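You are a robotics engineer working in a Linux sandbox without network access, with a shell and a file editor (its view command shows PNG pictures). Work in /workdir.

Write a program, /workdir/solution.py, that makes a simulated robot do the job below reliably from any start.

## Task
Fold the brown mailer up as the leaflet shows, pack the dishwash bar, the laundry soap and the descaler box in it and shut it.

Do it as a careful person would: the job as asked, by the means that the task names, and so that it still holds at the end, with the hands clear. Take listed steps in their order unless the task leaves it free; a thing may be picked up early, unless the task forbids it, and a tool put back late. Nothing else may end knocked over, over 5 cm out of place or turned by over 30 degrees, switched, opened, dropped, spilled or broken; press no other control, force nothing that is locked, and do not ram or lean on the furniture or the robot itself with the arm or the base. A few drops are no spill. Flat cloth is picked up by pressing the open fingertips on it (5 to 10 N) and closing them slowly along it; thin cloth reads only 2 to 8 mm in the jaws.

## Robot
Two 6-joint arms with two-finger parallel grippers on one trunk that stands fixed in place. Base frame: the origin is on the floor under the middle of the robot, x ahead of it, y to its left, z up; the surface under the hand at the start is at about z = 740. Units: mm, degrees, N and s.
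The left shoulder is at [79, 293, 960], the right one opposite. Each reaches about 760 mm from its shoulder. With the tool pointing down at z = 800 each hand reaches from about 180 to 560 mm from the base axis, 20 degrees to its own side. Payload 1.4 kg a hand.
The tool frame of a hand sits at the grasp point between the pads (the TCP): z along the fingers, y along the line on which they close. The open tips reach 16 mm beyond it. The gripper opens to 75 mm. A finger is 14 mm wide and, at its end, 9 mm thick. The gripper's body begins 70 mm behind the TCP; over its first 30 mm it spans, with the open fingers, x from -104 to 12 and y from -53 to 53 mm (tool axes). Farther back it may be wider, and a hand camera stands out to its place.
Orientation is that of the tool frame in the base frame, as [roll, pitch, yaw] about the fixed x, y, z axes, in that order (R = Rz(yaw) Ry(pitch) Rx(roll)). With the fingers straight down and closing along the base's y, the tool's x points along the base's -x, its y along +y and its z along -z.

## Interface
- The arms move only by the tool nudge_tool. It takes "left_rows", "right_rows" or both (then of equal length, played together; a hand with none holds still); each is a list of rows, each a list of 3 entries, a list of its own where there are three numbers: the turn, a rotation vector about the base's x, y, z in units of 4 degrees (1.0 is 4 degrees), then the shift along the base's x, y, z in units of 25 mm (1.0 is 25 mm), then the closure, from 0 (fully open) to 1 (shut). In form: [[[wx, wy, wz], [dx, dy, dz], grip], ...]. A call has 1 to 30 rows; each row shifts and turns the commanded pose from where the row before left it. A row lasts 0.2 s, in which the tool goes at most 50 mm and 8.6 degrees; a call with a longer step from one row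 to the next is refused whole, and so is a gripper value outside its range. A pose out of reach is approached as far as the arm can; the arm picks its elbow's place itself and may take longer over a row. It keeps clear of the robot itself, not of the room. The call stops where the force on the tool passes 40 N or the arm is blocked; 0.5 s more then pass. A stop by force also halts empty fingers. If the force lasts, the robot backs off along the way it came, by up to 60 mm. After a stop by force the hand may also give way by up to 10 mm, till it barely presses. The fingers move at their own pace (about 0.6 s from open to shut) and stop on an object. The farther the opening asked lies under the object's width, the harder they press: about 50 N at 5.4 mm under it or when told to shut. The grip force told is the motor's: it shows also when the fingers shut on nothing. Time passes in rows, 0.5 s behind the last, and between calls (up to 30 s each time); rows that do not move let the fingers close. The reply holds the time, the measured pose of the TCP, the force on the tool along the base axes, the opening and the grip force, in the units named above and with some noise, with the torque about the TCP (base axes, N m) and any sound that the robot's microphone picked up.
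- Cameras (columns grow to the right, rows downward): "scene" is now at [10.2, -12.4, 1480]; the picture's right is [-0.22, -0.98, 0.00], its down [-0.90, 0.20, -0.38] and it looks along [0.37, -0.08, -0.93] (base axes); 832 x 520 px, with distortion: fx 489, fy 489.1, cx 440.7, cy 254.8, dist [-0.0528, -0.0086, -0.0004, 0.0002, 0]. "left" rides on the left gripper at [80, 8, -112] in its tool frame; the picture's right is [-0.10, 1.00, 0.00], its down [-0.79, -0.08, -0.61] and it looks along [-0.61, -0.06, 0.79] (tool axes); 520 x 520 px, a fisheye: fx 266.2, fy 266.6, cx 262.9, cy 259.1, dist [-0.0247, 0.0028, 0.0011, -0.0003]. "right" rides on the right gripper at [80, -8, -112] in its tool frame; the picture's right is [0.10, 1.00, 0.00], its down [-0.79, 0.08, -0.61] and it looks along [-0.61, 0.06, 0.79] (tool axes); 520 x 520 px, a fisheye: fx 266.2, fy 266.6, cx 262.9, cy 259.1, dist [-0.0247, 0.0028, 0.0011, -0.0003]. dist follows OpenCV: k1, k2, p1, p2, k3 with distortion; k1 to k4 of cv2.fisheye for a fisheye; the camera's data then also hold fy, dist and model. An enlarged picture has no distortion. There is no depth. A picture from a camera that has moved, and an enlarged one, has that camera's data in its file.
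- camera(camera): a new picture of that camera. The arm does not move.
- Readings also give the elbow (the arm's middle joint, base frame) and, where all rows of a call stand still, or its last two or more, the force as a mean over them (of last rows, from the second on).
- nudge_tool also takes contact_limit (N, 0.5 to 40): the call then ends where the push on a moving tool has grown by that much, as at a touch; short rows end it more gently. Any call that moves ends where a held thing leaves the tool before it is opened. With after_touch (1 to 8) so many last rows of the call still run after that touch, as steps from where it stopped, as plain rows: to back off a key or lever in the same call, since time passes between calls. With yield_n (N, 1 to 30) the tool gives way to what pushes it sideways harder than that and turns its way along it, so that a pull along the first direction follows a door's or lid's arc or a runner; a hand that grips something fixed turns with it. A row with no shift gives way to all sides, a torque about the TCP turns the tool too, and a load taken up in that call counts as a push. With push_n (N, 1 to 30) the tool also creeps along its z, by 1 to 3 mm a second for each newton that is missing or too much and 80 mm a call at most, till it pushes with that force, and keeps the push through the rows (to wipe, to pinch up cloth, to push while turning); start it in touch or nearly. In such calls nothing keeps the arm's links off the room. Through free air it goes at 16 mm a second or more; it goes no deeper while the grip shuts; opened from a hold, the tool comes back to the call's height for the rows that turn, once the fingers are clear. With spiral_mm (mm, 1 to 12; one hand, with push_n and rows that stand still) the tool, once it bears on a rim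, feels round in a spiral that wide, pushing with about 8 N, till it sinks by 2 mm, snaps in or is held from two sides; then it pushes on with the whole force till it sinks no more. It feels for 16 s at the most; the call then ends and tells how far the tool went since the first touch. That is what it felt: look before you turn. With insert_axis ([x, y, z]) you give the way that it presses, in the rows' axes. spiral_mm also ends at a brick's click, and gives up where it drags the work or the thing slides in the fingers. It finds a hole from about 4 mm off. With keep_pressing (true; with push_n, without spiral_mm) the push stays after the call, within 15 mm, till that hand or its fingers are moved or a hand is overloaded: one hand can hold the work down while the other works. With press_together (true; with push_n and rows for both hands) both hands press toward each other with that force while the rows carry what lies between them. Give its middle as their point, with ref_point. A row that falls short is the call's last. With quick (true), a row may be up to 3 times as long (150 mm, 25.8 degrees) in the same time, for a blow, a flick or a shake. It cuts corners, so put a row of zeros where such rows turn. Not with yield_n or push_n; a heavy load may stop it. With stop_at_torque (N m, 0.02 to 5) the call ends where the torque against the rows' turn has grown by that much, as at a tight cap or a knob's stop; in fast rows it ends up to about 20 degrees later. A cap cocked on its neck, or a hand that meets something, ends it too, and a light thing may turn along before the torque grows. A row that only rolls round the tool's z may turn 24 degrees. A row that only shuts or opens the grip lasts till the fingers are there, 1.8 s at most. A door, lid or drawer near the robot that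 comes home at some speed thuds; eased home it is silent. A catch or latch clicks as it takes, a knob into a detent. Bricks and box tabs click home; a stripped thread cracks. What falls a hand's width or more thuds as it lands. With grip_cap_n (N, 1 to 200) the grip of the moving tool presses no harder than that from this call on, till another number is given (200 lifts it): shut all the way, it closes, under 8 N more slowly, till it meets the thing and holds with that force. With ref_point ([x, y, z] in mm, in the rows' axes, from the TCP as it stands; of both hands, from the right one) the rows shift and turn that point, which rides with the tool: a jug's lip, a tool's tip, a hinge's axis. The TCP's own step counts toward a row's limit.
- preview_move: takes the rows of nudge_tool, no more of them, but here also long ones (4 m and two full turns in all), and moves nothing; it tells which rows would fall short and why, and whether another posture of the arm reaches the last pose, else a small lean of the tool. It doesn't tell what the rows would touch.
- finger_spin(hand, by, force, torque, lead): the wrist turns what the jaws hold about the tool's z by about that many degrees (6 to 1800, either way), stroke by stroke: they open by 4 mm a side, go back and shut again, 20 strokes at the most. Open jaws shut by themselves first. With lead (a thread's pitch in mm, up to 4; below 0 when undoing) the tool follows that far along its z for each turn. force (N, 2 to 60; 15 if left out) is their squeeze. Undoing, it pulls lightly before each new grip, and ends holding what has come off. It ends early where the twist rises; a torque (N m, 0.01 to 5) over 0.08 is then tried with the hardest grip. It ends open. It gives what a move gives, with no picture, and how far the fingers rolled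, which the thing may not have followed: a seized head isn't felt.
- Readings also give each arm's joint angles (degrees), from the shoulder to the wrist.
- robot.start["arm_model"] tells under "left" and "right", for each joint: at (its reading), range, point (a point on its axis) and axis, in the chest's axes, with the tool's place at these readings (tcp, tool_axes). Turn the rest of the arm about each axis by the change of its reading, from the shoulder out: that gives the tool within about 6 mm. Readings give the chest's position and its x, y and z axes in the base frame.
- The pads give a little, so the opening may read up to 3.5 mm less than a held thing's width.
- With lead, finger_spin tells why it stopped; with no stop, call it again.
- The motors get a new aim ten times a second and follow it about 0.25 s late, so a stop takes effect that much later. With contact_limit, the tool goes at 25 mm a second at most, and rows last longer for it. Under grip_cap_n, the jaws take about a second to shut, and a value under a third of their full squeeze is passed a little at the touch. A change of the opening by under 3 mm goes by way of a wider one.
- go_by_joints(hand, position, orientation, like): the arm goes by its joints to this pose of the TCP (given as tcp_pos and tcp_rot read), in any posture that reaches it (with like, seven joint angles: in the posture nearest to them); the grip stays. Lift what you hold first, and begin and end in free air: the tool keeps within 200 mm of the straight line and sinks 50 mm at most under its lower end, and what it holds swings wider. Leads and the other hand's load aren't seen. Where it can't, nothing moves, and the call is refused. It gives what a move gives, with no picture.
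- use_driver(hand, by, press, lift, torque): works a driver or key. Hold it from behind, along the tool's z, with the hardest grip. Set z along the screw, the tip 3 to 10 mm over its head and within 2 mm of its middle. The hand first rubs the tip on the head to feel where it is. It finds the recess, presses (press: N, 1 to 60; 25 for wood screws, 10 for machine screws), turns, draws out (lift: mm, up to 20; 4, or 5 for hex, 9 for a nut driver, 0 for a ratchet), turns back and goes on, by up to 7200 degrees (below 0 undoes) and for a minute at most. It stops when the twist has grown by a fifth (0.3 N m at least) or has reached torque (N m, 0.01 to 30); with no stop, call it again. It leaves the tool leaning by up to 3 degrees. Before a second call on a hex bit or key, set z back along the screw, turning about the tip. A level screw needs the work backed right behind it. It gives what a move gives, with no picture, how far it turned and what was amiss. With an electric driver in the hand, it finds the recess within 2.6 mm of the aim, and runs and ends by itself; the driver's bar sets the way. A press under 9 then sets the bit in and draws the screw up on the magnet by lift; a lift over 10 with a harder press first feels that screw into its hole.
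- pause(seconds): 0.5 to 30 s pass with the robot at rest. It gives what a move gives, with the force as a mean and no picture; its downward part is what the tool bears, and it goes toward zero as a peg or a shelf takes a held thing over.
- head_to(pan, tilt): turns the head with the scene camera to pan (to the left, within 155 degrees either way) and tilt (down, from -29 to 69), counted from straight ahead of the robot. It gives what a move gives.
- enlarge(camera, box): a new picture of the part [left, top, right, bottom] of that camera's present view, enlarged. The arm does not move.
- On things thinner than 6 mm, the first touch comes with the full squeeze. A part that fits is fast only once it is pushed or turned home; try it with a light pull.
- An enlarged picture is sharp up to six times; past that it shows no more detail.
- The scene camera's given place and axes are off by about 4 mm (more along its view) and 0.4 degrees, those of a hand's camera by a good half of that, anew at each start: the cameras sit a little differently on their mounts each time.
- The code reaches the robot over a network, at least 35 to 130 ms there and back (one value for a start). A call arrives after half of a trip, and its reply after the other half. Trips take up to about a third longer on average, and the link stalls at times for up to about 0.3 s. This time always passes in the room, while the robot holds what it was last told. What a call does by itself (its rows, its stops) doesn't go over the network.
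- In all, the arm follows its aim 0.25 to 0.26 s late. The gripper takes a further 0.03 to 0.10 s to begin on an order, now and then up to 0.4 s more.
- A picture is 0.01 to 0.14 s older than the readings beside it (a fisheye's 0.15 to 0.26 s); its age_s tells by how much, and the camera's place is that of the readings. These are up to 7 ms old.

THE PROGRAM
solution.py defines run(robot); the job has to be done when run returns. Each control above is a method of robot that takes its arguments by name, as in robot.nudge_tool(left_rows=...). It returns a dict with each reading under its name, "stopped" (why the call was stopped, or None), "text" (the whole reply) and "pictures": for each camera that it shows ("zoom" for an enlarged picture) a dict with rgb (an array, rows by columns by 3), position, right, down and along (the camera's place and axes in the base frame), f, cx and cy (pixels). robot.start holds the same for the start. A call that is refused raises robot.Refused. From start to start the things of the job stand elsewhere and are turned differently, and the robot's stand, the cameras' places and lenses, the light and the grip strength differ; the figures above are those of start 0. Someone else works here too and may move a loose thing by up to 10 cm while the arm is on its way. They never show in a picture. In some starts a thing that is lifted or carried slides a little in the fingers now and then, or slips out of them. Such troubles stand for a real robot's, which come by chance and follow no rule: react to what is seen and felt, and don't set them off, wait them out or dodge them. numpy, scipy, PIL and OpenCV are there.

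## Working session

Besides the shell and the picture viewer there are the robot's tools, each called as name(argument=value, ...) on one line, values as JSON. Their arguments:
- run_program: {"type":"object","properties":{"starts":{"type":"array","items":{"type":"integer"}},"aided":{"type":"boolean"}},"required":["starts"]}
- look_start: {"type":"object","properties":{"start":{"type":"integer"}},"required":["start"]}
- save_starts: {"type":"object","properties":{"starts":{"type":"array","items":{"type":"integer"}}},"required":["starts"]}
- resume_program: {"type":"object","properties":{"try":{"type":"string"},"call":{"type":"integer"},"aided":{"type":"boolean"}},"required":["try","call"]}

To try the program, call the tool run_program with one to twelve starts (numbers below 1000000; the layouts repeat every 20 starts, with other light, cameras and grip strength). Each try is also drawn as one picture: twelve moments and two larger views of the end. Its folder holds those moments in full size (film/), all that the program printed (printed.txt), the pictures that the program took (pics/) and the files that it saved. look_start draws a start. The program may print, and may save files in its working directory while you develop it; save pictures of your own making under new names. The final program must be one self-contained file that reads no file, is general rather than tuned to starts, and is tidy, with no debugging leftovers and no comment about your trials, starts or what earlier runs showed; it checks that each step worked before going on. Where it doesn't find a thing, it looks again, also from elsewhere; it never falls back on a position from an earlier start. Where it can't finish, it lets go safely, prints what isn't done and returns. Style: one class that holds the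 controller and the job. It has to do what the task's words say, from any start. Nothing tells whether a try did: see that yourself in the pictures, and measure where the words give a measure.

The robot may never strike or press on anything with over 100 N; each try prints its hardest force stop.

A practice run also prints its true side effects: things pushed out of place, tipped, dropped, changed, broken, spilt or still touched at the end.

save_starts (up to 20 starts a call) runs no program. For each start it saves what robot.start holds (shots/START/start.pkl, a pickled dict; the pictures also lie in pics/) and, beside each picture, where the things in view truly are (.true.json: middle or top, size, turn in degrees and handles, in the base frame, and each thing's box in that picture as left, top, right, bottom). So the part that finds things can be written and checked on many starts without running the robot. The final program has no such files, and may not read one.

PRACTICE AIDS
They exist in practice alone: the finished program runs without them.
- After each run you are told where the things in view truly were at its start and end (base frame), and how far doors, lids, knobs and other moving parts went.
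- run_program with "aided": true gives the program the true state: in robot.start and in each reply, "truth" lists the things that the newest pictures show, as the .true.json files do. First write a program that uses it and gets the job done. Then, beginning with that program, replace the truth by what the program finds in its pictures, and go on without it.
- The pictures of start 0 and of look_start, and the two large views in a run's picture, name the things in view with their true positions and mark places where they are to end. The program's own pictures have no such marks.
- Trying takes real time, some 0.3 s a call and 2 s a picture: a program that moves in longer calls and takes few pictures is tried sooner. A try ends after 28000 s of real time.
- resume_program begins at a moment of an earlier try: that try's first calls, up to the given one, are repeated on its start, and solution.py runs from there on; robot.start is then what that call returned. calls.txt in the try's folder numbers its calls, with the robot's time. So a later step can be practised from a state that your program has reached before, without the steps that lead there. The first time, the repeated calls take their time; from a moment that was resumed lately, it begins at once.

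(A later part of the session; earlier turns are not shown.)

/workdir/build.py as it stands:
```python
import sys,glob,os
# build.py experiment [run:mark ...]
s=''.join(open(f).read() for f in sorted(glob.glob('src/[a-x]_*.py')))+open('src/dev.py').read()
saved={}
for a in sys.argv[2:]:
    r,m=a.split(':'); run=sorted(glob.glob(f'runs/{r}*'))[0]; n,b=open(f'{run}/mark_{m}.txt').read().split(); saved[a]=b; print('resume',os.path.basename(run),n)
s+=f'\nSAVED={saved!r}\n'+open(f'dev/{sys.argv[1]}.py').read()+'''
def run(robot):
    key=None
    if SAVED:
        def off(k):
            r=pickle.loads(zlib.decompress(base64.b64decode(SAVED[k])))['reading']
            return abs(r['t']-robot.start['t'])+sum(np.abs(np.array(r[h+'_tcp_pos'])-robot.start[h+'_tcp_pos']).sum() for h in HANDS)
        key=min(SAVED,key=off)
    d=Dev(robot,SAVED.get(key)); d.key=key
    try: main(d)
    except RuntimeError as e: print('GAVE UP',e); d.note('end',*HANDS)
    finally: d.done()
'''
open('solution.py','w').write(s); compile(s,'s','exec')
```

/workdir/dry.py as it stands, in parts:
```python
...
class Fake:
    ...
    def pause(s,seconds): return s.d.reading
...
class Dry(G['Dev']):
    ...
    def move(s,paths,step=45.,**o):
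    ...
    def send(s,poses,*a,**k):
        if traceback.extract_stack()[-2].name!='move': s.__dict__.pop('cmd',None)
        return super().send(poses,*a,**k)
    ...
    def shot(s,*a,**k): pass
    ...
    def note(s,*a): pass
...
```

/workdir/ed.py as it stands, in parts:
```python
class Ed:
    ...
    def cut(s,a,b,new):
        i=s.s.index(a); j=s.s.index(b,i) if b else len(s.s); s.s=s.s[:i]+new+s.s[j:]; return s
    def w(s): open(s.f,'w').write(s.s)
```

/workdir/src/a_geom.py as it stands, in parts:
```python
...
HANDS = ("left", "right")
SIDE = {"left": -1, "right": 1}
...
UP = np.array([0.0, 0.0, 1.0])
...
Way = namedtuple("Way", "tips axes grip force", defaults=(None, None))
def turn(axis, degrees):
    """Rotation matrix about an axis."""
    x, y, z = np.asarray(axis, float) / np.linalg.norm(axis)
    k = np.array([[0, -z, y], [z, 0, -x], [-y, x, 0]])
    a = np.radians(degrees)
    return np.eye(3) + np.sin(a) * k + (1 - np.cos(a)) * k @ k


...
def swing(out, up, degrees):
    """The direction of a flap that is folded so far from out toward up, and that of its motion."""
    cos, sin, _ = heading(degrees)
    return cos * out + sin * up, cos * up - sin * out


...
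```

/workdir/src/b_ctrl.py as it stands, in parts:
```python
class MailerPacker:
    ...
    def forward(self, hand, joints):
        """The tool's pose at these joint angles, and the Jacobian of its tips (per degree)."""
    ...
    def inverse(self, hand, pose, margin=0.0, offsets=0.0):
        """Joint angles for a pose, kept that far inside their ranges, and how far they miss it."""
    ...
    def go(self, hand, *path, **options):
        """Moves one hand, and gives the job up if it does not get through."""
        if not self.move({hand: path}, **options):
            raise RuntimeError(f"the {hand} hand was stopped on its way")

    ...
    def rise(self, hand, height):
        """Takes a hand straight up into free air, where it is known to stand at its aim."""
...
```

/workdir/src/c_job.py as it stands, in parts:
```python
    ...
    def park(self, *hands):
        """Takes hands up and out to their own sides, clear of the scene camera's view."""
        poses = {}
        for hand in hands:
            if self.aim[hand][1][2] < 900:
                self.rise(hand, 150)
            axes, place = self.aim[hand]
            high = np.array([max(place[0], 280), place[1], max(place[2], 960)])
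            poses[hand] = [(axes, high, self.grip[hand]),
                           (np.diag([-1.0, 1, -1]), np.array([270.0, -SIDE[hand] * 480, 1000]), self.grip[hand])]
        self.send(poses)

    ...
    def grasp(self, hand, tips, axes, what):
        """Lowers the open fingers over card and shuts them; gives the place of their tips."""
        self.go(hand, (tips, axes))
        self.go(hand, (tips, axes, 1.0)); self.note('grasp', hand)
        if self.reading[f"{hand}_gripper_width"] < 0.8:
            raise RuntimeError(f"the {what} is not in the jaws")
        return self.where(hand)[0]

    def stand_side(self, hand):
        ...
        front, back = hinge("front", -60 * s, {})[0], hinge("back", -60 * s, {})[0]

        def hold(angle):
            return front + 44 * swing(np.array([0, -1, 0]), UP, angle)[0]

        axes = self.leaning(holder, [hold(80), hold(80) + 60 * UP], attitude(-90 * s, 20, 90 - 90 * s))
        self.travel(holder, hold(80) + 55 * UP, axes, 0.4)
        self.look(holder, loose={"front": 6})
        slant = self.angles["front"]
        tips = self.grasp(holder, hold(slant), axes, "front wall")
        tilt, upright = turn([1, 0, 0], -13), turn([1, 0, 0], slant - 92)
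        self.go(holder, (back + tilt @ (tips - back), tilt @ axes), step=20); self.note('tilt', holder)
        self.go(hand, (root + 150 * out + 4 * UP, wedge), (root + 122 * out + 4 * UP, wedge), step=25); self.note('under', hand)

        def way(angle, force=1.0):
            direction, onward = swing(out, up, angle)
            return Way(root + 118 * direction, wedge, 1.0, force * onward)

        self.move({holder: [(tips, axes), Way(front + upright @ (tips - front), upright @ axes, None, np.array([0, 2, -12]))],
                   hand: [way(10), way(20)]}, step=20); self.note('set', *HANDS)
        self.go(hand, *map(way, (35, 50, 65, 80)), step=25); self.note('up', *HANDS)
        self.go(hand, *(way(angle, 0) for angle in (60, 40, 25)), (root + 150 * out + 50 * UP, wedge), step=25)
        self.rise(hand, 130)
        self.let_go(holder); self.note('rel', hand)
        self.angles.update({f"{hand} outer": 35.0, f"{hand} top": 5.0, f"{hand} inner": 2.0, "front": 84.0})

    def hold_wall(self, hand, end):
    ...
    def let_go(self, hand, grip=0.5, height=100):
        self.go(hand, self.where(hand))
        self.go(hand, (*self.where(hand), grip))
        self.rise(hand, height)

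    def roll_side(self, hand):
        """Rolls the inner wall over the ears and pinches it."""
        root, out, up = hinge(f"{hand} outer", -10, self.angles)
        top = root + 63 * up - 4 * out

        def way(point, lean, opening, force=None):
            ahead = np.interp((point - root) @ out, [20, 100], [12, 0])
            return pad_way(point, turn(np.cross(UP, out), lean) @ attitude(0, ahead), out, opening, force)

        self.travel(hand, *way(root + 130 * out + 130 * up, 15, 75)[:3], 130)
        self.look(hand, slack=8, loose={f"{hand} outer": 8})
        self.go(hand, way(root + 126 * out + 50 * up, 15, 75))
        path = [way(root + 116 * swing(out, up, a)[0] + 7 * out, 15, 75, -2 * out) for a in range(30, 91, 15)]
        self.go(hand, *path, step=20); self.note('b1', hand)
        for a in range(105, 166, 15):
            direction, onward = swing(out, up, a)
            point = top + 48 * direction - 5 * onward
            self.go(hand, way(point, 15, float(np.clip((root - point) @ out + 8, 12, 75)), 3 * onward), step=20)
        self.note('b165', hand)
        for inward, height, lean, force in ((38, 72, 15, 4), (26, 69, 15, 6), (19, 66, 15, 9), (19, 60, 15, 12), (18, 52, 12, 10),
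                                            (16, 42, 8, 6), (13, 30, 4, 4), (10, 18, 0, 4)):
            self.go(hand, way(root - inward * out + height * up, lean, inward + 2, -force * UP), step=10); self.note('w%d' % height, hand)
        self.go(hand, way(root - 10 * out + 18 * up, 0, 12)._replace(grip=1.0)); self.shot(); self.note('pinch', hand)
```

```bash
cd /workdir && sed -n 258,282p src/c_job.py; cat dry.py; cat ed.py; cat lg.py; cat tmp/m.py; cat plan.py
```

```text
    def raise_front_wall(self):
        """Presses the slanting front wall over, nearly in line with the pin."""
        self.hold_down("right", (32, 18), attitude(42, 20, 178), force=17, height=140, against=(0, -1))
        root, out, up = hinge("front", -65, self.angles)
        tool = attitude(-90, 30, 0)

        def beside():
            return pad_way(root + 62.3 * swing(out, up, self.angles["front"])[0] + 10 * out - 18 * UP, tool, -out, 75).tips

        self.travel("left", beside() + 60 * UP, tool, 0.0, 75)
        self.look("left", loose={"front": 8})
        self.go("left", (beside(), tool))
        self.press_over("left", "front", -65, 62.3, tool, 4.5, int(self.angles["front"]), 138, 18)
        self.press("left", 12, 1.6, np.array([0, 0.3, -1]))
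        low = self.where("left")[0][2] - 2.5
        for _ in range(8):
            self.go("left", (self.aimed("left") + [0, 0.6, -2], self.where("left", self.aim["left"])[1])); self.note('fp', 'left')
            if self.where("left")[0][2] < low or self.reading["left_contact_force"][2] > 22:
                break
        self.reading = self.robot.pause(seconds=5)
        self.let_flap_go("left", "front", -65)
        self.angles.update({"front": 87.0, "left front ear": -18.0, "right front ear": -18.0})

    def fold_ears(self, hand):
        s = SIDE[hand]
# dry run of solution.py (dev build) with an ideal arm and no sight
import coll,sys,os,pickle,zlib,base64,runpy,numpy as np,traceback
from scipy.spatial.transform import Rotation as Rot
G=runpy.run_path('/workdir/solution.py'); G=G['run'].__globals__
os.makedirs('/tmp/dry',exist_ok=True); os.chdir('/tmp/dry')
S=pickle.load(open('/workdir/shots/14/start.pkl','rb'))
LIMIT=int(sys.argv[1]) if len(sys.argv)>1 else 32
class Fake:
    Refused=Exception
    def __init__(s): s.start=S
    def nudge_tool(s,**kw):
        d=s.d; r=dict(d.reading); r.update(stopped=None,text=''); n=0
        n=len(kw.get('left_rows') or kw['right_rows']); pose={h:d.read_pose(h) for h in('left','right')}; worst=(999,); bad={}
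        for k in range(n):
            for h in pose:
                rows=kw.get(h+'_rows')
                if not rows: continue
                R,p=pose[h]; w,t,g=rows[k]
                assert np.linalg.norm(w)*4<8.6 and np.linalg.norm(t)*25<50 and -1e-9<=g<=1+1e-9,(w,t,g)
                R=Rot.from_rotvec(np.array(w)*4,degrees=True).as_matrix()@R; p=p+25*np.array(t); pose[h]=R,p
                if k%2==1 or k==n-1:
                    q,m=d.inverse(h,(R,p))
                    if m>1: bad[h]=('row',k,p.round(),q.round(),round(m,1))
                    r[h+'_joint angles']=list(np.insert(q,2,0)); d.reading=dict(r)
                r[h+'_tcp_pos']=p; r[h+'_tcp_rot']=Rot.from_matrix(R).as_euler('xyz',degrees=True); r[h+'_gripper_width']=max(75*(1-g),2.); r[h+'_contact_force']=np.zeros(3)
            if k%2==1 or k==n-1: worst=min(worst,coll.clearance(S['arm_model'],*[np.array(r[h+'_joint angles'])[coll.J] for h in pose],*[r[h+'_gripper_width'] for h in pose])+(k,))
        where=[f.name for f in traceback.extract_stack() if f.name not in('<module>','main','go','move','send','f','nudge_tool')]
        if bad: print('   DRY reach',bad,where)
        if worst[0]<LIMIT-8: print('   DRY near',worst,where)
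        r['t']=round(r['t']+.2*n+.6,1); return r
    def pause(s,seconds): return s.d.reading
    def head_to(s,**k): return s.d.reading
class Dry(G['Dev']):
    def look(s,*a,**k): return {'share':1}
    def move(s,paths,step=45.,**o):
        A=s.__dict__.setdefault('cmd',{h:(s.inverse(h,s.aim[h])[0],s.grip[h]) for h in s.aim}); worst=(999,)
        for k,st in enumerate(zip(*paths.values())):
            for h,w in zip(paths,st):
                w=G['Way'](*w); f=None if w.force is None else s.mailer_pose()[0]@w.force
                A[h]=(s.inverse(h,s.offset_pose(h,s.to_base(h,w.tips,w.axes),-1,f))[0],A[h][1] if w.grip is None else w.grip)
            worst=min(worst,coll.clearance(S['arm_model'],A['left'][0],A['right'][0],75*(1-A['left'][1]),75*(1-A['right'][1]))+(k,))
        if worst[0]<LIMIT: print('   DRY aims near',worst,[f.name for f in traceback.extract_stack() if f.name not in('<module>','main','go','move')])
        return super().move({h:[G['Way'](*w)._replace(force=None) for w in p] for h,p in paths.items()},step,**o)
    def send(s,poses,*a,**k):
        if traceback.extract_stack()[-2].name!='move': s.__dict__.pop('cmd',None)
        return super().send(poses,*a,**k)
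    def press(s,h,f,seconds=1,*a,**k): assert seconds<=6 and 1<=f<=30,(f,seconds)
    def inspect(s,*o):
        s.park('left','right')
    def shot(s,*a,**k): pass
    def a(s,n): return 80.
    def note(s,*a): pass
    def mark(s,n): print('  mark',n,s.reading['t'])
    def lag(s,h): return s.where(h)[0]
    def touch_down(s,h,p,a,depth=9): s.go(h,(p,a)); return p[2]
for key,b in G['SAVED'].items():
    f=Fake(); d=Dry(f,b); f.d=d; d.key=key; d.aim={h:d.read_pose(h) for h in d.aim}; print('dry',key)
    try: G['main'](d)
    except RuntimeError as e: print('GAVE UP',e,[f.name for f in traceback.extract_tb(e.__traceback__)[1:]])
class Ed:
    def __init__(s,f): s.f=f; s.s=open(f).read()
    def r(s,a,b,n=1):
        assert s.s.count(a)>=1,('missing',a); assert n==0 or s.s.count(a)==n,('count',s.s.count(a),a); s.s=s.s.replace(a,b); return s
    def cut(s,a,b,new):
        i=s.s.index(a); j=s.s.index(b,i) if b else len(s.s); s.s=s.s[:i]+new+s.s[j:]; return s
    def w(s): open(s.f,'w').write(s.s)
import pickle,sys,glob,numpy as np
from scipy.spatial.transform import Rotation as Rot
np.set_printoptions(precision=1,suppress=True,linewidth=220)
run=sorted(glob.glob('runs/*'))[-1] if sys.argv[1]=='last' else sorted(glob.glob(f'runs/{sys.argv[1]}*'))[0]
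L=pickle.load(open(run+'/log.pkl','rb')); h=sys.argv[2]; a,b=int(sys.argv[3]),int(sys.argv[4])
M=None
for i,tag,r in L:
    for t in r.get('truth',[]):
        if t['name']=='brown mailer': M=t
    if not a<=i<=b or h+'_tcp_pos' not in r: continue
    MR=Rot.from_euler('z',M['yaw'],degrees=True).as_matrix(); MO=np.r_[M['centre'][:2],740]
    R=Rot.from_euler('xyz',r[h+'_tcp_rot'],degrees=True).as_matrix(); p=np.array(r[h+'_tcp_pos'])
    A={''.join(w[0] for w in t['name'].split()[2:]):t['now'] for t in r.get('truth',[]) if abs(t.get('now',0))>.25}
    W=r.get('where',{}).get(h)
    print(i,r['t'],*(('aim',W[1],'tip',W[0]) if W else ('read',MR.T@(p+16*R[:,2]-MO))),'F',MR.T@r[h+'_contact_force'],'w',r[h+'_gripper_width'],M['centre'][:2],M['yaw'],A,(r['stopped'] or '')[:30])
import sys,glob
from PIL import Image
run=sorted(glob.glob(f'runs/{sys.argv[1]}*'))[0]; w=int(sys.argv[2]); ims=[Image.open(f'{run}/f{int(n):03d}.jpg') for n in sys.argv[3:]]
ims=[i.resize((w,int(w*i.height/i.width)),Image.LANCZOS) for i in ims]; c=min(3,len(ims)); H=max(i.height for i in ims)
W=Image.new('RGB',(w*c,H*((len(ims)+c-1)//c)))
for k,i in enumerate(ims): W.paste(i,(k%c*w,k//c*H))
W.save('tmp/m.png')
# offline posture checks in the mailer's frame
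import pickle,glob,numpy as np,coll
G={}; exec(''.join(open(f).read() for f in sorted(glob.glob('/workdir/src/[a-x]_*.py'))),G); globals().update({k:v for k,v in G.items() if not k.startswith('__')})
np.set_printoptions(precision=0,suppress=True,linewidth=200)
S=pickle.load(open('/workdir/shots/14/start.pkl','rb'))
class R: start=S
P=MailerPacker(R); MODEL=S['arm_model']
def place(x,y,yaw): P.state[18:]=x,y,yaw
def joints(h,tips,axes): return P.inverse(h,P.to_base(h,tips,axes),margin=0)[0]
def arms(l,r):
    l,r=Way(*l),Way(*r); w=lambda a: 75*(1-(1 if a.grip is None else a.grip))
    return coll.clearance(MODEL,joints('left',l.tips,l.axes),joints('right',r.tips,r.axes),w(l),w(r))
def _fill(n):
    o=np.array(PANELS[n][3],np.float32); lo,hi=o.min(0),o.max(0)
    g=[(x,y,0) for x in np.arange(lo[0],hi[0],5) for y in np.arange(lo[1],hi[1],5) if cv2.pointPolygonTest(o,(float(x),float(y)),False)>=0]
    return np.vstack([np.array(g).reshape(-1,3),RIMS[n][0]])
FILL={n:_fill(n) for n in PANELS}
def card(h,way,angles,skip=(),near=14):
    way=Way(*way); w=75*(1-(1 if way.grip is None else way.grip)); tips=np.array(way.tips,float)
    Sp=[s for s in coll.hand_spheres(way.axes,tips,w,h) if (tips-s[0])@way.axes[:,2]>near]
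    a=np.array([s[0] for s in Sp]); r=np.array([s[1] for s in Sp]); best=(999,)
    for n,(Rr,o) in panel_frames(angles).items():
        if n in skip: continue
        D=np.linalg.norm(a[:,None]-(FILL[n]@Rr.T+o)[None],axis=2).min(1)-r-1.5; i=D.argmin()
        best=min(best,(round(D[i]),Sp[i][2],n))
    return best
def plate(h,way):
    way=Way(*way); ax,p=P.to_base(h,way.tips,way.axes); w=75*(1-(1 if way.grip is None else way.grip))
    return round(min(np.hypot(max(s[0][0]-171,0),max(s[0][2]-828,0))-s[1] for s in coll.hand_spheres(ax,p+16*ax[:,2],w,h)))

def aimj(h,w):
    w=Way(*w); f=None if w.force is None else P.mailer_pose()[0]@w.force
    return P.inverse(h,P.offset_pose(h,P.to_base(h,w.tips,w.axes),-1,f))[0]
def width(w): w=Way(*w); return 75*(1-(1 if w.grip is None else w.grip))
def arms2(l,r): return coll.clearance(MODEL,aimj('left',l),aimj('right',r),width(l),width(r))
```

```bash
cd /workdir && python3 - <<'E'
from ed import Ed
Ed('src/c_job.py').cut('            axes, place = self.aim[hand]\n            high','        self.send(poses)','''            rest = (np.diag([-1.0, 1, -1]), np.array([270.0, -SIDE[hand] * 480, 1000]))
            first, last = (self.inverse(hand, pose)[0] for pose in (self.aim[hand], rest))
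            poses[hand] = []
            for share in (0.2, 0.45, 0.7, 1):
                axes, place = self.forward(hand, first + share * (last - first))[0]
                place[2] = max(place[2], min(self.aim[hand][1][2] + 150 * share, 960))
                poses[hand].append((Rotation.from_matrix(axes).as_matrix(), place, self.grip[hand]))
''').w()
E
python3 build.py x1 086_start14:ears && python3 dry.py 30
```

```text
resume 086_start14 213
dry 086_start14:ears
  mark stood 347.8
  mark held 355.4
  mark rolled 372.6
```

resume_program(try="086_start14", call=213, aided=true)

```text
start 14: the program ran to its end; ended at 380 s after 40 calls; force stops 1, the hardest at 48 N; side effects: parcel right front ear is still touched; parcel left back ear is still touched; picture: runs/087_start14/film.png
truly, at the start (base frame, mm): brown mailer middle [324.0, -141.0, 741.0], turned -85.0 degrees; dishwash bar middle [511.0, 231.0, 752.0], turned 101.0 degrees; brown mailer inside top [328.0, -141.0, 743.0], turned -85.0 degrees; laundry soap middle [428.0, 210.0, 752.0], turned 104.0 degrees; descaler box middle [346.0, 190.0, 752.0], turned 107.0 degrees; brown mailer left outer wall middle [312.0, -2.0, 741.0], turned to 0.0 degrees (shut 90.0, open 0.0); brown mailer back wall middle [422.0, -132.0, 741.0], turned to -0.0 degrees (shut 90.0, open 0.0); brown mailer front wall middle [227.0, -150.0, 741.0], turned to 0.0 degrees (shut 90.0, open 0.0); brown mailer left wall top middle [309.0, 33.0, 741.0], turned to 0.0 degrees (shut 90.0, open 0.0); brown mailer left back ear middle [409.0, 2.0, 741.0], turned to 0.0 degrees (shut 90.0, open 0.0); brown mailer left front ear middle [216.0, -15.0, 741.0], turned to -0.0 degrees (shut 90.0, open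 0.0); bath cleaner card middle [246.0, 574.0, 778.0], turned -90.0 degrees; shelf divider middle [310.0, 397.0, 775.0], turned 0.0 degrees; brown mailer left inner wall middle [306.0, 67.0, 741.0], turned to 0.0 degrees (shut 90.0, open 0.0); shelf divider middle [360.0, 397.0, 775.0], turned 0.0 degrees; brown mailer right outer wall middle [336.0, -280.0, 741.0], turned to 0.0 degrees (shut 90.0, open 0.0)
truly, at the end (base frame, mm): brown mailer middle [389.0, -154.0, 741.0], turned -106.0 degrees; dishwash bar middle [511.0, 231.0, 752.0], turned 101.0 degrees; brown mailer inside top [393.0, -155.0, 743.0], turned -106.0 degrees; laundry soap middle [428.0, 210.0, 752.0], turned 104.0 degrees; descaler box middle [346.0, 190.0, 752.0], turned 107.0 degrees; brown mailer left back ear middle [452.0, -63.0, 771.0], turned to 89.5 degrees (shut 90.0, open 0.0); brown mailer right front ear middle [322.0, -253.0, 771.0], turned to 73.6 degrees (shut 90.0, open 0.0); brown mailer left front ear middle [384.0, -37.0, 771.0], turned to 76.7 degrees (shut 90.0, open 0.0); brown mailer left outer wall middle [427.0, -19.0, 741.0], turned to -0.0 degrees (shut 90.0, open 0.0); brown mailer right back ear middle [393.0, -270.0, 771.0], turned to 79.0 degrees (shut 90.0, open 0.0); brown mailer right outer wall middle [351.0, -289.0, 741.0], turned to -0.0 degrees (shut 90.0, open 0.0); brown mailer left wall top middle [437.0, 14.0, 742.0], turned to 0.1 degrees (shut 90.0, open 0.0); brown mailer right wall top middle [341.0, -322.0, 743.0], turned to 18.0 degrees (shut 90.0, open 0.0); brown mailer left inner wall middle [446.0, 47.0, 742.0], turned to 0.0 degrees (shut 90.0, open 0.0); brown mailer right inner wall middle [332.0, -353.0, 754.0], turned to 0.6 degrees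 (shut 90.0, open 0.0); brown mailer back wall middle [452.0, -172.0, 773.0], turned to 92.0 degrees (shut 90.0, open 0.0)
truly, parts that move: brown mailer left outer wall turns from 90 (shut) to 0 (open) degrees: 0 at the start, 0 to 0.5 on the way, -0 at the end; brown mailer back wall turns from 90 (shut) to 0 (open) degrees: -0 at the start, -0 to 92 on the way, 92 at the end; brown mailer front wall turns from 90 (shut) to 0 (open) degrees: 0 at the start, 0 to 92.1 on the way, 84.6 at the end; brown mailer left wall top turns from 90 (shut) to 0 (open) degrees: 0 at the start, 0 to 0.1 on the way, 0.1 at the end; brown mailer left back ear turns from 90 (shut) to 0 (open) degrees: 0 at the start, -14.3 to 157.1 on the way, 89.5 at the end; brown mailer left front ear turns from 90 (shut) to 0 (open) degrees: -0 at the start, -6.6 to 149.7 on the way, 76.7 at the end; brown mailer left inner wall turns from 90 (shut) to 0 (open) degrees: 0 at the start, 0 to 0 on the way, 0 at the end; brown mailer right outer wall turns from 90 (shut) to 0 (open) degrees: 0 at the start, -0.2 to 2 on the way, -0 at the end
218 grasp l:-58,-70,48 lag2,5,3 F0,-1,0 w2.3 rfe=79 rbe=79 fw=90 lfe=77 lbe=80 bw=69 M=(365,-152,-104,0)
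219 tilt l:-57,-54,79 lag1,2,2 F-1,-3,0 w2.3 fw=89 bw=70 M=(367,-155,-104,14)
220 under r:237,-22,4 lag7,3,-1 F5,2,2 w0.0 row=2 fw=91 M=(370,-144,-103,12)
221 set l:-63,-42,45 lag-2,3,8 F-4,-7,11 w3.2 r:223,-18,40 lag6,8,-3 F2,3,-1 w0.0 riw=16 rwt=31 row=1 fw=92 M=(387,-157,-107,0)
222 up l:-62,-41,46 lag-1,4,8 F-1,-4,10 w3.2 r:126,-26,119 lag0,-1,1 F0,0,0 w0.0 riw=1 rwt=18 row=0 M=(388,-158,-107,0)
227 rel r:256,-23,131 lag0,1,1 F0,-1,0 w0.0 fw=85 M=(389,-159,-106,0)
  inspect 232 seen/true {'right top': (10, 18), 'right inner': (7, 1)}
MARK stood 232 t 350.9 riw=1 rwt=18 rfe=79 rbe=79 rlw=90 fw=85 lfe=77 lbe=80 bw=70 M=(389,-159,-106,0)
236 grasp l:-110,39,49 lag2,-4,1 F2,2,0 w1.6 rfe=78 lbe=90 llw=95 l=-72 M=(391,-155,-106,0)
237 held l:-109,15,32 lag16,30,28 F0,0,12 w1.6 lbe=89 bw=92 M=(389,-154,-106,0)
MARK held 237 t 360.3 riw=1 rwt=18 rfe=78 rbe=79 rlw=90 fw=85 lfe=77 lbe=89 bw=92 llw=95 l=-72 M=(389,-154,-106,0)
241 b1 r:146,-9,109 lag-1,0,0 F1,1,1 w74.8 
246 b165 r:87,-10,73 lag0,1,0 F0,-1,0 w56.8 
247 w72 r:92,-11,66 lag-1,1,0 F-1,0,2 w39.8 
248 w69 r:100,-13,64 lag0,1,0 F-1,0,-1 w28.1 
249 w66 r:105,-13,62 lag-1,3,1 F1,1,1 w20.8 rfe=76
250 w60 r:106,-8,56 lag-3,9,3 F0,0,4 w20.7 rfe=73
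251 w52 r:106,-9,53 lag-1,7,6 F5,-1,25 w20.7 
252 w42 r:108,-13,48 lag3,0,8 F4,-1,36 w18.0 
   STOP 253 stopped in row 2 (right hand): the force on the tool passed its limit at 48 N (the readings are from after the stop); the commanded pose is now the measured one
GAVE UP the right hand was stopped on its way
253 end l:-104,26,37 lag0,0,0 F1,0,4 w1.6 r:104,-8,54 lag0,0,0 F-2,-1,15 w26.7 rfe=74 lbe=90
```

```bash
cd /workdir && python3 - <<'E'
from ed import Ed
Ed('src/c_job.py').cut('        slant = self.angles["front"]\n        tips = self.grasp(holder','        self.rise(hand, 130)\n        self.let_go(holder)','''        slant = self.angles["front"]
        axes = turn([1, 0, 0], 90 - slant) @ axes
        tips = self.grasp(holder, hold(slant), axes, "front wall")
        tilt, upright = turn([1, 0, 0], -13), turn([1, 0, 0], slant - 93)
        self.go(holder, (back + tilt @ (tips - back), tilt @ axes), step=20); self.note('tilt', holder)
        self.go(hand, (root + 150 * out + 4 * UP, wedge), (root + 108 * out + 4 * UP, wedge), step=25); self.note('under', hand)

        def way(angle, force=1.0):
            direction, onward = swing(out, up, angle)
            return Way(root + 112 * direction - 4 * onward, wedge, 1.0, force * onward)

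        self.move({holder: [(tips, axes), Way(tips, axes, None, -5 * UP)], hand: [way(10), way(20)]}, step=20); self.note('set', *HANDS)
        self.go(hand, *map(way, (35, 50, 65, 80, 88)), step=25); self.note('up', *HANDS)
        self.go(holder, Way(front + upright @ (tips - front), upright @ axes, None, -8 * UP), step=15); self.note('upright', *HANDS)
        self.reading = self.robot.pause(seconds=3)
        self.go(holder, (tips + 0.6 * (front + upright @ (tips - front) - tips), turn([1, 0, 0], slant - 87) @ axes))
        self.go(hand, *(way(angle, 0) for angle in (60, 40, 25)), (root + 150 * out + 50 * UP, wedge), step=25)
''').w()
E
python3 build.py x1 086_start14:ears && python3 dry.py 30
```

```text
resume 086_start14 213
dry 086_start14:ears
  mark stood 349.8
  mark held 357.4
  mark rolled 374.6
```

resume_program(try="086_start14", call=213, aided=true)

```text
start 14: the program ran to its end; ended at 381 s after 41 calls; force stops 1, the hardest at 51 N; side effects: parcel left back ear is still touched; parcel right roll is still touched; parcel right inner is still touched; picture: runs/088_start14/film.png
truly, at the start (base frame, mm): brown mailer middle [324.0, -141.0, 741.0], turned -85.0 degrees; dishwash bar middle [511.0, 231.0, 752.0], turned 101.0 degrees; brown mailer inside top [328.0, -141.0, 743.0], turned -85.0 degrees; laundry soap middle [428.0, 210.0, 752.0], turned 104.0 degrees; descaler box middle [346.0, 190.0, 752.0], turned 107.0 degrees; brown mailer left outer wall middle [312.0, -2.0, 741.0], turned to 0.0 degrees (shut 90.0, open 0.0); brown mailer back wall middle [422.0, -132.0, 741.0], turned to -0.0 degrees (shut 90.0, open 0.0); brown mailer front wall middle [227.0, -150.0, 741.0], turned to 0.0 degrees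 (shut 90.0, open 0.0); brown mailer left wall top middle [309.0, 33.0, 741.0], turned to 0.0 degrees (shut 90.0, open 0.0); brown mailer left back ear middle [409.0, 2.0, 741.0], turned to 0.0 degrees (shut 90.0, open 0.0); brown mailer left front ear middle [216.0, -15.0, 741.0], turned to -0.0 degrees (shut 90.0, open 0.0); bath cleaner card middle [246.0, 574.0, 778.0], turned -90.0 degrees; shelf divider middle [310.0, 397.0, 775.0], turned 0.0 degrees; brown mailer left inner wall middle [306.0, 67.0, 741.0], turned to 0.0 degrees (shut 90.0, open 0.0); shelf divider middle [360.0, 397.0, 775.0], turned 0.0 degrees; brown mailer right outer wall middle [336.0, -280.0, 741.0], turned to 0.0 degrees (shut 90.0, open 0.0)
truly, at the end (base frame, mm): brown mailer middle [378.0, -141.0, 741.0], turned -102.0 degrees; dishwash bar middle [511.0, 231.0, 752.0], turned 101.0 degrees; brown mailer inside top [381.0, -142.0, 743.0], turned -102.0 degrees; laundry soap middle [428.0, 210.0, 752.0], turned 104.0 degrees; descaler box middle [346.0, 190.0, 752.0], turned 107.0 degrees; brown mailer right wall top middle [355.0, -243.0, 806.0], turned to 66.4 degrees (shut 90.0, open 0.0); brown mailer left back ear middle [435.0, -46.0, 771.0], turned to 89.2 degrees (shut 90.0, open 0.0); brown mailer right inner wall middle [362.0, -211.0, 815.0], turned to 8.9 degrees (shut 90.0, open 0.0); brown mailer right outer wall middle [354.0, -247.0, 773.0], turned to 90.3 degrees (shut 90.0, open 0.0); brown mailer right front ear middle [315.0, -232.0, 776.0], turned to 94.1 degrees (shut 90.0, open 0.0); brown mailer left front ear middle [360.0, -23.0, 776.0], turned to 76.7 degrees (shut 90.0, open 0.0); brown mailer left outer wall middle [408.0, -4.0, 742.0], turned to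 0.6 degrees (shut 90.0, open 0.0); brown mailer right back ear middle [390.0, -251.0, 771.0], turned to 90.0 degrees (shut 90.0, open 0.0); brown mailer left wall top middle [415.0, 30.0, 742.0], turned to 0.1 degrees (shut 90.0, open 0.0); brown mailer left inner wall middle [423.0, 63.0, 743.0], turned to 0.0 degrees (shut 90.0, open 0.0); brown mailer back wall middle [441.0, -155.0, 773.0], turned to 92.0 degrees (shut 90.0, open 0.0)
truly, parts that move: brown mailer left outer wall turns from 90 (shut) to 0 (open) degrees: 0 at the start, 0 to 0.6 on the way, 0.6 at the end; brown mailer back wall turns from 90 (shut) to 0 (open) degrees: -0 at the start, -0 to 92 on the way, 92 at the end; brown mailer front wall turns from 90 (shut) to 0 (open) degrees: 0 at the start, 0 to 92 on the way, 84.7 at the end; brown mailer left wall top turns from 90 (shut) to 0 (open) degrees: 0 at the start, 0 to 0.1 on the way, 0.1 at the end; brown mailer left back ear turns from 90 (shut) to 0 (open) degrees: 0 at the start, 0 to 89.6 on the way, 89.2 at the end; brown mailer left front ear turns from 90 (shut) to 0 (open) degrees: -0 at the start, -0 to 77.1 on the way, 76.7 at the end; brown mailer left inner wall turns from 90 (shut) to 0 (open) degrees: 0 at the start, 0 to 0 on the way, 0 at the end; brown mailer right outer wall turns from 90 (shut) to 0 (open) degrees: 0 at the start, 0 to 90.4 on the way, 90.3 at the end
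218 grasp l:-59,-73,46 lag1,2,1 F1,1,0 w2.3 rfe=79 rbe=79 fw=79 lfe=77 lbe=80 bw=70 M=(369,-153,-104,0)
219 tilt l:-58,-58,77 lag1,2,1 F-1,-1,-1 w2.3 fw=78 bw=69 M=(372,-155,-104,13)
220 under r:235,-23,3 lag19,2,-3 F12,2,14 w0.0 row=2 fw=81 bw=70 M=(374,-143,-103,11)
221 set l:-69,-76,45 lag-5,4,4 F-4,-1,5 w2.3 r:222,-23,33 lag9,3,-4 F3,2,-1 w0.0 riw=9 rwt=10 row=12 fw=80 M=(372,-140,-103,0)
222 up l:-69,-76,45 lag-5,4,4 F-3,0,4 w2.3 r:117,-24,114 lag3,1,-1 F1,-1,0 w0.0 riw=8 rwt=9 rfe=86 rbe=84 row=76
223 upright l:-68,-64,45 lag-4,2,5 F-5,-6,4 w2.4 r:117,-24,114 lag3,1,-1 F1,0,-1 w0.0 riw=6 rwt=7 rfe=89 rbe=85 row=79 fw=92 M=(373,-143,-103,0)
230 rel r:257,-27,130 lag0,-1,0 F0,0,-1 w0.0 riw=0 rwt=0 rfe=79 rbe=86 row=35 fw=85 M=(374,-147,-103,0)
MARK stood 235 t 356.2 rfe=79 rbe=79 row=35 rlw=90 fw=85 lfe=77 lbe=80 bw=70 M=(374,-147,-103,0)
239 grasp l:-113,44,51 lag-1,2,2 F1,2,2 w1.3 lbe=90 llw=95 l=-72 M=(377,-141,-102,0)
240 held l:-113,22,35 lag14,28,23 F0,-1,16 w1.3 rbe=88 lbe=89 bw=92
MARK held 240 t 364.9 rfe=79 rbe=88 row=35 rlw=90 fw=85 lfe=77 lbe=89 bw=92 llw=95 l=-72 M=(377,-141,-102,0)
244 b1 r:147,-9,108 lag1,1,-1 F1,1,0 w74.9 riw=4 rwt=5 rfe=89 rbe=90 row=89
249 b165 r:86,-10,75 lag-1,1,2 F0,0,2 w56.9 riw=13 rwt=62 rfe=94 row=90 low=1
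250 w72 r:86,-10,73 lag-7,2,7 F2,-1,19 w40.0 riw=11 rwt=65
251 w69 r:92,-11,72 lag-9,3,8 F2,-1,18 w27.8 riw=10
252 w66 r:95,-11,70 lag-11,5,9 F3,-1,26 w21.1 riw=11 rwt=66
253 w60 r:96,-15,65 lag-13,3,12 F5,-2,35 w21.0 riw=10 rwt=67
   STOP 254 stopped in row 1 (right hand): the force on the tool passed its limit at 51 N (the readings are from after the stop); the commanded pose is now the measured one
GAVE UP the right hand was stopped on its way
254 end l:-106,28,39 lag0,0,0 F0,-1,2 w1.3 r:92,-11,71 lag0,0,0 F4,-1,19 w24.1 riw=9 rwt=66 M=(378,-141,-102,0)
```

```bash
cd /workdir && python3 - <<'E'
from ed import Ed
Ed('src/c_job.py').cut('        for a in range(105, 166, 15):',None,'''        for a in range(105, 166, 15):
            direction, onward = swing(out, up, a)
            point = top + 48 * direction - 5 * onward
            self.go(hand, way(point, 15, float(np.clip((root - point) @ out + 16, 12, 75)), 3 * onward), step=20)
        self.note('b165', hand)
        for inward, height, lean, gap, force in ((40, 68, 10, 16, 3), (28, 66, 8, 16, 5), (24, 58, 5, 14, 7), (22, 50, 5, 10, 7), (20, 42, 5, 6, 6),
                                                 (16, 30, 3, 4, 4), (12, 18, 0, 3, 3)):
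            self.go(hand, way(root - inward * out + height * up, lean, inward + gap, -force * UP), step=10); self.note('w%d' % height, hand)
            if height == 58: self.shot((90, -40, 50), 70)
        self.go(hand, way(root - 10 * out + 18 * up, 0, 12)._replace(grip=1.0)); self.shot(); self.note('pinch', hand)
''').w()
E
python3 build.py x1 088_start14:held && python3 dry.py 30
```

```text
resume 088_start14 240
dry 088_start14:held
  mark rolled 381.5
```

resume_program(try="088_start14", call=240, aided=true)

```text
start 14: the program ran to its end; ended at 388 s after 21 calls; force stops 0; side effects: parcel left back ear is still touched; parcel right side is still touched; parcel right inner is still touched; picture: runs/089_start14/film.png
truly, at the start (base frame, mm): brown mailer middle [324.0, -141.0, 741.0], turned -85.0 degrees; dishwash bar middle [511.0, 231.0, 752.0], turned 101.0 degrees; brown mailer inside top [328.0, -141.0, 743.0], turned -85.0 degrees; laundry soap middle [428.0, 210.0, 752.0], turned 104.0 degrees; descaler box middle [346.0, 190.0, 752.0], turned 107.0 degrees; brown mailer left outer wall middle [312.0, -2.0, 741.0], turned to 0.0 degrees (shut 90.0, open 0.0); brown mailer back wall middle [422.0, -132.0, 741.0], turned to -0.0 degrees (shut 90.0, open 0.0); brown mailer front wall middle [227.0, -150.0, 741.0], turned to 0.0 degrees (shut 90.0, open 0.0); brown mailer left wall top middle [309.0, 33.0, 741.0], turned to 0.0 degrees (shut 90.0, open 0.0); brown mailer left back ear middle [409.0, 2.0, 741.0], turned to 0.0 degrees (shut 90.0, open 0.0); brown mailer left front ear middle [216.0, -15.0, 741.0], turned to -0.0 degrees (shut 90.0, open 0.0); bath cleaner card middle [246.0, 574.0, 778.0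], turned -90.0 degrees; shelf divider middle [310.0, 397.0, 775.0], turned 0.0 degrees; brown mailer left inner wall middle [306.0, 67.0, 741.0], turned to 0.0 degrees (shut 90.0, open 0.0); shelf divider middle [360.0, 397.0, 775.0], turned 0.0 degrees; brown mailer right outer wall middle [336.0, -280.0, 741.0], turned to 0.0 degrees (shut 90.0, open 0.0)
truly, at the end (base frame, mm): brown mailer middle [379.0, -141.0, 742.0], turned -102.0 degrees; dishwash bar middle [511.0, 231.0, 752.0], turned 101.0 degrees; brown mailer inside top [383.0, -142.0, 743.0], turned -102.0 degrees; laundry soap middle [428.0, 210.0, 752.0], turned 104.0 degrees; descaler box middle [346.0, 190.0, 752.0], turned 107.0 degrees; brown mailer right inner wall middle [358.0, -241.0, 776.0], turned to 110.6 degrees (shut 90.0, open 0.0); brown mailer right outer wall middle [356.0, -247.0, 773.0], turned to 90.0 degrees (shut 90.0, open 0.0); brown mailer right front ear middle [318.0, -236.0, 775.0], turned to 89.6 degrees (shut 90.0, open 0.0); brown mailer left back ear middle [436.0, -45.0, 771.0], turned to 88.8 degrees (shut 90.0, open 0.0); brown mailer right wall top middle [357.0, -244.0, 806.0], turned to 69.4 degrees (shut 90.0, open 0.0); brown mailer right back ear middle [392.0, -251.0, 771.0], turned to 89.6 degrees (shut 90.0, open 0.0); brown mailer left front ear middle [362.0, -23.0, 775.0], turned to 76.7 degrees (shut 90.0, open 0.0); brown mailer left outer wall middle [408.0, -4.0, 742.0], turned to 0.7 degrees (shut 90.0, open 0.0); brown mailer left wall top middle [415.0, 30.0, 742.0], turned to 0.1 degrees (shut 90.0, open 0.0); brown mailer left inner wall middle [422.0, 63.0, 743.0], turned to 0.0 degrees (shut 90.0, open 0.0); brown mailer front wall middle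 [311.0, -127.0, 773.0], turned to 83.6 degrees (shut 90.0, open 0.0)
truly, parts that move: brown mailer left outer wall turns from 90 (shut) to 0 (open) degrees: 0 at the start, 0 to 0.7 on the way, 0.7 at the end; brown mailer back wall turns from 90 (shut) to 0 (open) degrees: -0 at the start, -0 to 92 on the way, 91.4 at the end; brown mailer front wall turns from 90 (shut) to 0 (open) degrees: 0 at the start, 0 to 92 on the way, 83.6 at the end; brown mailer left wall top turns from 90 (shut) to 0 (open) degrees: 0 at the start, 0 to 0.1 on the way, 0.1 at the end; brown mailer left back ear turns from 90 (shut) to 0 (open) degrees: 0 at the start, 0 to 89.8 on the way, 88.8 at the end; brown mailer left front ear turns from 90 (shut) to 0 (open) degrees: -0 at the start, -0 to 77.1 on the way, 76.7 at the end; brown mailer left inner wall turns from 90 (shut) to 0 (open) degrees: 0 at the start, 0 to 0 on the way, 0 at the end; brown mailer right outer wall turns from 90 (shut) to 0 (open) degrees: 0 at the start, 0 to 90.4 on the way, 90 at the end
244 b1 r:148,-9,109 lag1,1,-1 F0,3,0 w74.5 low=1 rbe=90 rfe=89 riw=4 rwt=5 row=89 M=(379,-141,-102,0)
249 b165 r:90,-10,75 lag-1,1,2 F1,-1,2 w65.1 rfe=94 riw=13 rwt=62 row=90
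250 w68 r:91,-10,67 lag-7,2,3 F1,-1,3 w56.2 rfe=89 riw=14 rwt=77 row=86
251 w66 r:95,-10,66 lag-10,3,4 F-2,2,4 w44.2 rfe=88 rwt=82 row=84
252 w58 r:96,-10,59 lag-10,4,4 F-1,0,6 w38.4 bw=91 rbe=89 rfe=89 riw=34 rwt=75 row=85
255 w50 r:98,-10,52 lag-7,3,4 F0,1,5 w32.8 rbe=90 riw=63 rwt=68 row=86
256 w42 r:97,-11,44 lag-6,2,3 F0,1,4 w25.8 fw=83 riw=81 rwt=66 row=88
257 w30 r:99,-11,32 lag-5,1,3 F0,-1,3 w20.1 riw=95 rwt=68 row=89
258 w18 r:101,-11,20 lag-4,1,1 F0,-2,2 w15.6 rfe=90 riw=103 rwt=69 row=90
261 pinch r:104,-10,21 lag-1,0,1 F0,-1,-1 w8.6 fw=84 riw=111
MARK rolled 261 t 387.9 lbe=89 lfe=77 low=1 bw=91 llw=95 fw=84 l=-72 rbe=90 rfe=90 riw=111 rwt=69 row=90 M=(379,-141,-102,0)
```

```bash
cd /workdir && python3 - <<'E'
from ed import Ed
Ed('src/c_job.py').cut('        for inward, height, lean, gap, force in',None,'''        self.go(hand, way(root - 42 * out + 68 * up, 20, 58, -3 * UP), step=12); self.note('w', hand)
        for inward, height, lean, force in ((38, 66, 20, 3), (28, 62, 20, 5), (24, 55, 15, 6), (20, 48, 10, 6), (15, 42, 5, 5), (11, 36, 0, 4)):
            self.go(hand, way(root - inward * out + height * up, lean, inward + 2, -force * UP - 5 * out), step=10); self.note('w%d' % height, hand)
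        self.go(hand, way(root - 8 * out + 30 * up, 0, 10, -4 * UP - 5 * out)._replace(grip=1.0)); self.shot(); self.note('pinch', hand)
''').w()
E
python3 build.py x1 088_start14:held && python3 dry.py 30
```

```text
resume 088_start14 240
dry 088_start14:held
  mark rolled 381.9
```

resume_program(try="088_start14", call=240, aided=true)

```text
start 14: the program ran to its end; ended at 385 s after 16 calls; force stops 0; side effects: parcel left back ear is still touched; parcel right side is still touched; parcel right inner is still touched; picture: runs/090_start14/film.png
truly, at the start (base frame, mm): brown mailer middle [324.0, -141.0, 741.0], turned -85.0 degrees; dishwash bar middle [511.0, 231.0, 752.0], turned 101.0 degrees; brown mailer inside top [328.0, -141.0, 743.0], turned -85.0 degrees; laundry soap middle [428.0, 210.0, 752.0], turned 104.0 degrees; descaler box middle [346.0, 190.0, 752.0], turned 107.0 degrees; brown mailer left outer wall middle [312.0, -2.0, 741.0], turned to 0.0 degrees (shut 90.0, open 0.0); brown mailer back wall middle [422.0, -132.0, 741.0], turned to -0.0 degrees (shut 90.0, open 0.0); brown mailer front wall middle [227.0, -150.0, 741.0], turned to 0.0 degrees (shut 90.0, open 0.0); brown mailer left wall top middle [309.0, 33.0, 741.0], turned to 0.0 degrees (shut 90.0, open 0.0); brown mailer left back ear middle [409.0, 2.0, 741.0], turned to 0.0 degrees (shut 90.0, open 0.0); brown mailer left front ear middle [216.0, -15.0, 741.0], turned to -0.0 degrees (shut 90.0, open 0.0); bath cleaner card middle [246.0, 574.0, 778.0], turned -90.0 degrees; shelf divider middle [310.0, 397.0, 775.0], turned 0.0 degrees; brown mailer left inner wall middle [306.0, 67.0, 741.0], turned to 0.0 degrees (shut 90.0,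 open 0.0); shelf divider middle [360.0, 397.0, 775.0], turned 0.0 degrees; brown mailer right outer wall middle [336.0, -280.0, 741.0], turned to 0.0 degrees (shut 90.0, open 0.0)
truly, at the end (base frame, mm): brown mailer middle [379.0, -139.0, 742.0], turned -103.0 degrees; dishwash bar middle [511.0, 231.0, 752.0], turned 101.0 degrees; brown mailer inside top [383.0, -140.0, 743.0], turned -103.0 degrees; laundry soap middle [428.0, 210.0, 752.0], turned 104.0 degrees; descaler box middle [346.0, 190.0, 752.0], turned 107.0 degrees; brown mailer right wall top middle [355.0, -243.0, 806.0], turned to 75.7 degrees (shut 90.0, open 0.0); brown mailer left back ear middle [437.0, -45.0, 771.0], turned to 89.7 degrees (shut 90.0, open 0.0); brown mailer right inner wall middle [358.0, -229.0, 777.0], turned to 85.2 degrees (shut 90.0, open 0.0); brown mailer right outer wall middle [355.0, -245.0, 773.0], turned to 89.1 degrees (shut 90.0, open 0.0); brown mailer right front ear middle [316.0, -233.0, 775.0], turned to 90.1 degrees (shut 90.0, open 0.0); brown mailer right back ear middle [391.0, -250.0, 771.0], turned to 89.6 degrees (shut 90.0, open 0.0); brown mailer left front ear middle [363.0, -21.0, 775.0], turned to 76.6 degrees (shut 90.0, open 0.0); brown mailer left outer wall middle [410.0, -3.0, 742.0], turned to 0.7 degrees (shut 90.0, open 0.0); brown mailer left wall top middle [417.0, 31.0, 742.0], turned to 0.1 degrees (shut 90.0, open 0.0); brown mailer left inner wall middle [425.0, 65.0, 743.0], turned to 0.0 degrees (shut 90.0, open 0.0); brown mailer back wall middle [443.0, -154.0, 773.0], turned to 91.2 degrees (shut 90.0, open 0.0)
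truly, parts that move: brown mailer left outer wall turns from 90 (shut) to 0 (open) degrees: 0 at the start, 0 to 0.7 on the way, 0.7 at the end; brown mailer back wall turns from 90 (shut) to 0 (open) degrees: -0 at the start, -0 to 92 on the way, 91.2 at the end; brown mailer front wall turns from 90 (shut) to 0 (open) degrees: 0 at the start, 0 to 84.6 on the way, 81.9 at the end; brown mailer left wall top turns from 90 (shut) to 0 (open) degrees: 0 at the start, 0 to 0.1 on the way, 0.1 at the end; brown mailer left back ear turns from 90 (shut) to 0 (open) degrees: 0 at the start, 0 to 89.9 on the way, 89.7 at the end; brown mailer left front ear turns from 90 (shut) to 0 (open) degrees: -0 at the start, -0 to 76.7 on the way, 76.6 at the end; brown mailer left inner wall turns from 90 (shut) to 0 (open) degrees: 0 at the start, 0 to 0 on the way, 0 at the end; brown mailer right outer wall turns from 90 (shut) to 0 (open) degrees: 0 at the start, 0 to 90.4 on the way, 89.1 at the end
244 b1 r:148,-8,109 lag2,1,0 F0,3,0 w74.5 low=1 rbe=90 rfe=89 riw=4 rwt=5 row=89 M=(379,-141,-102,0)
249 b165 r:90,-10,75 lag-1,1,3 F1,0,3 w65.1 rfe=94 riw=13 rwt=62 row=90
250 w r:90,-10,62 lag-6,2,4 F0,1,4 w58.2 fw=82 rfe=90 rwt=77 row=87
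251 w66 r:88,-10,61 lag8,0,-3 F6,-1,3 w40.4 riw=22 rwt=74 row=88
252 w62 r:92,-11,60 lag5,0,0 F1,0,2 w30.6 lbe=90 bw=91 rfe=92 riw=30 row=89 M=(379,-139,-103,0)
253 w55 r:92,-12,57 lag4,-1,2 F5,0,12 w26.2 riw=43
254 w48 r:94,-11,50 lag5,-1,1 F4,-1,8 w22.3 rfe=91 riw=68 rwt=75
   STOP 255 stopped in row 2 (right hand): the held thing left the tool; the commanded pose is now the measured one
   STOP 256 stopped in row 1 (right hand): the held thing left the tool; the commanded pose is now the measured one
GAVE UP the right hand was stopped on its way
256 end l:-105,30,41 lag0,0,0 F-1,1,1 w1.7 r:97,-11,46 lag0,0,0 F1,-1,0 w16.7 rfe=90 riw=85 rwt=76
```

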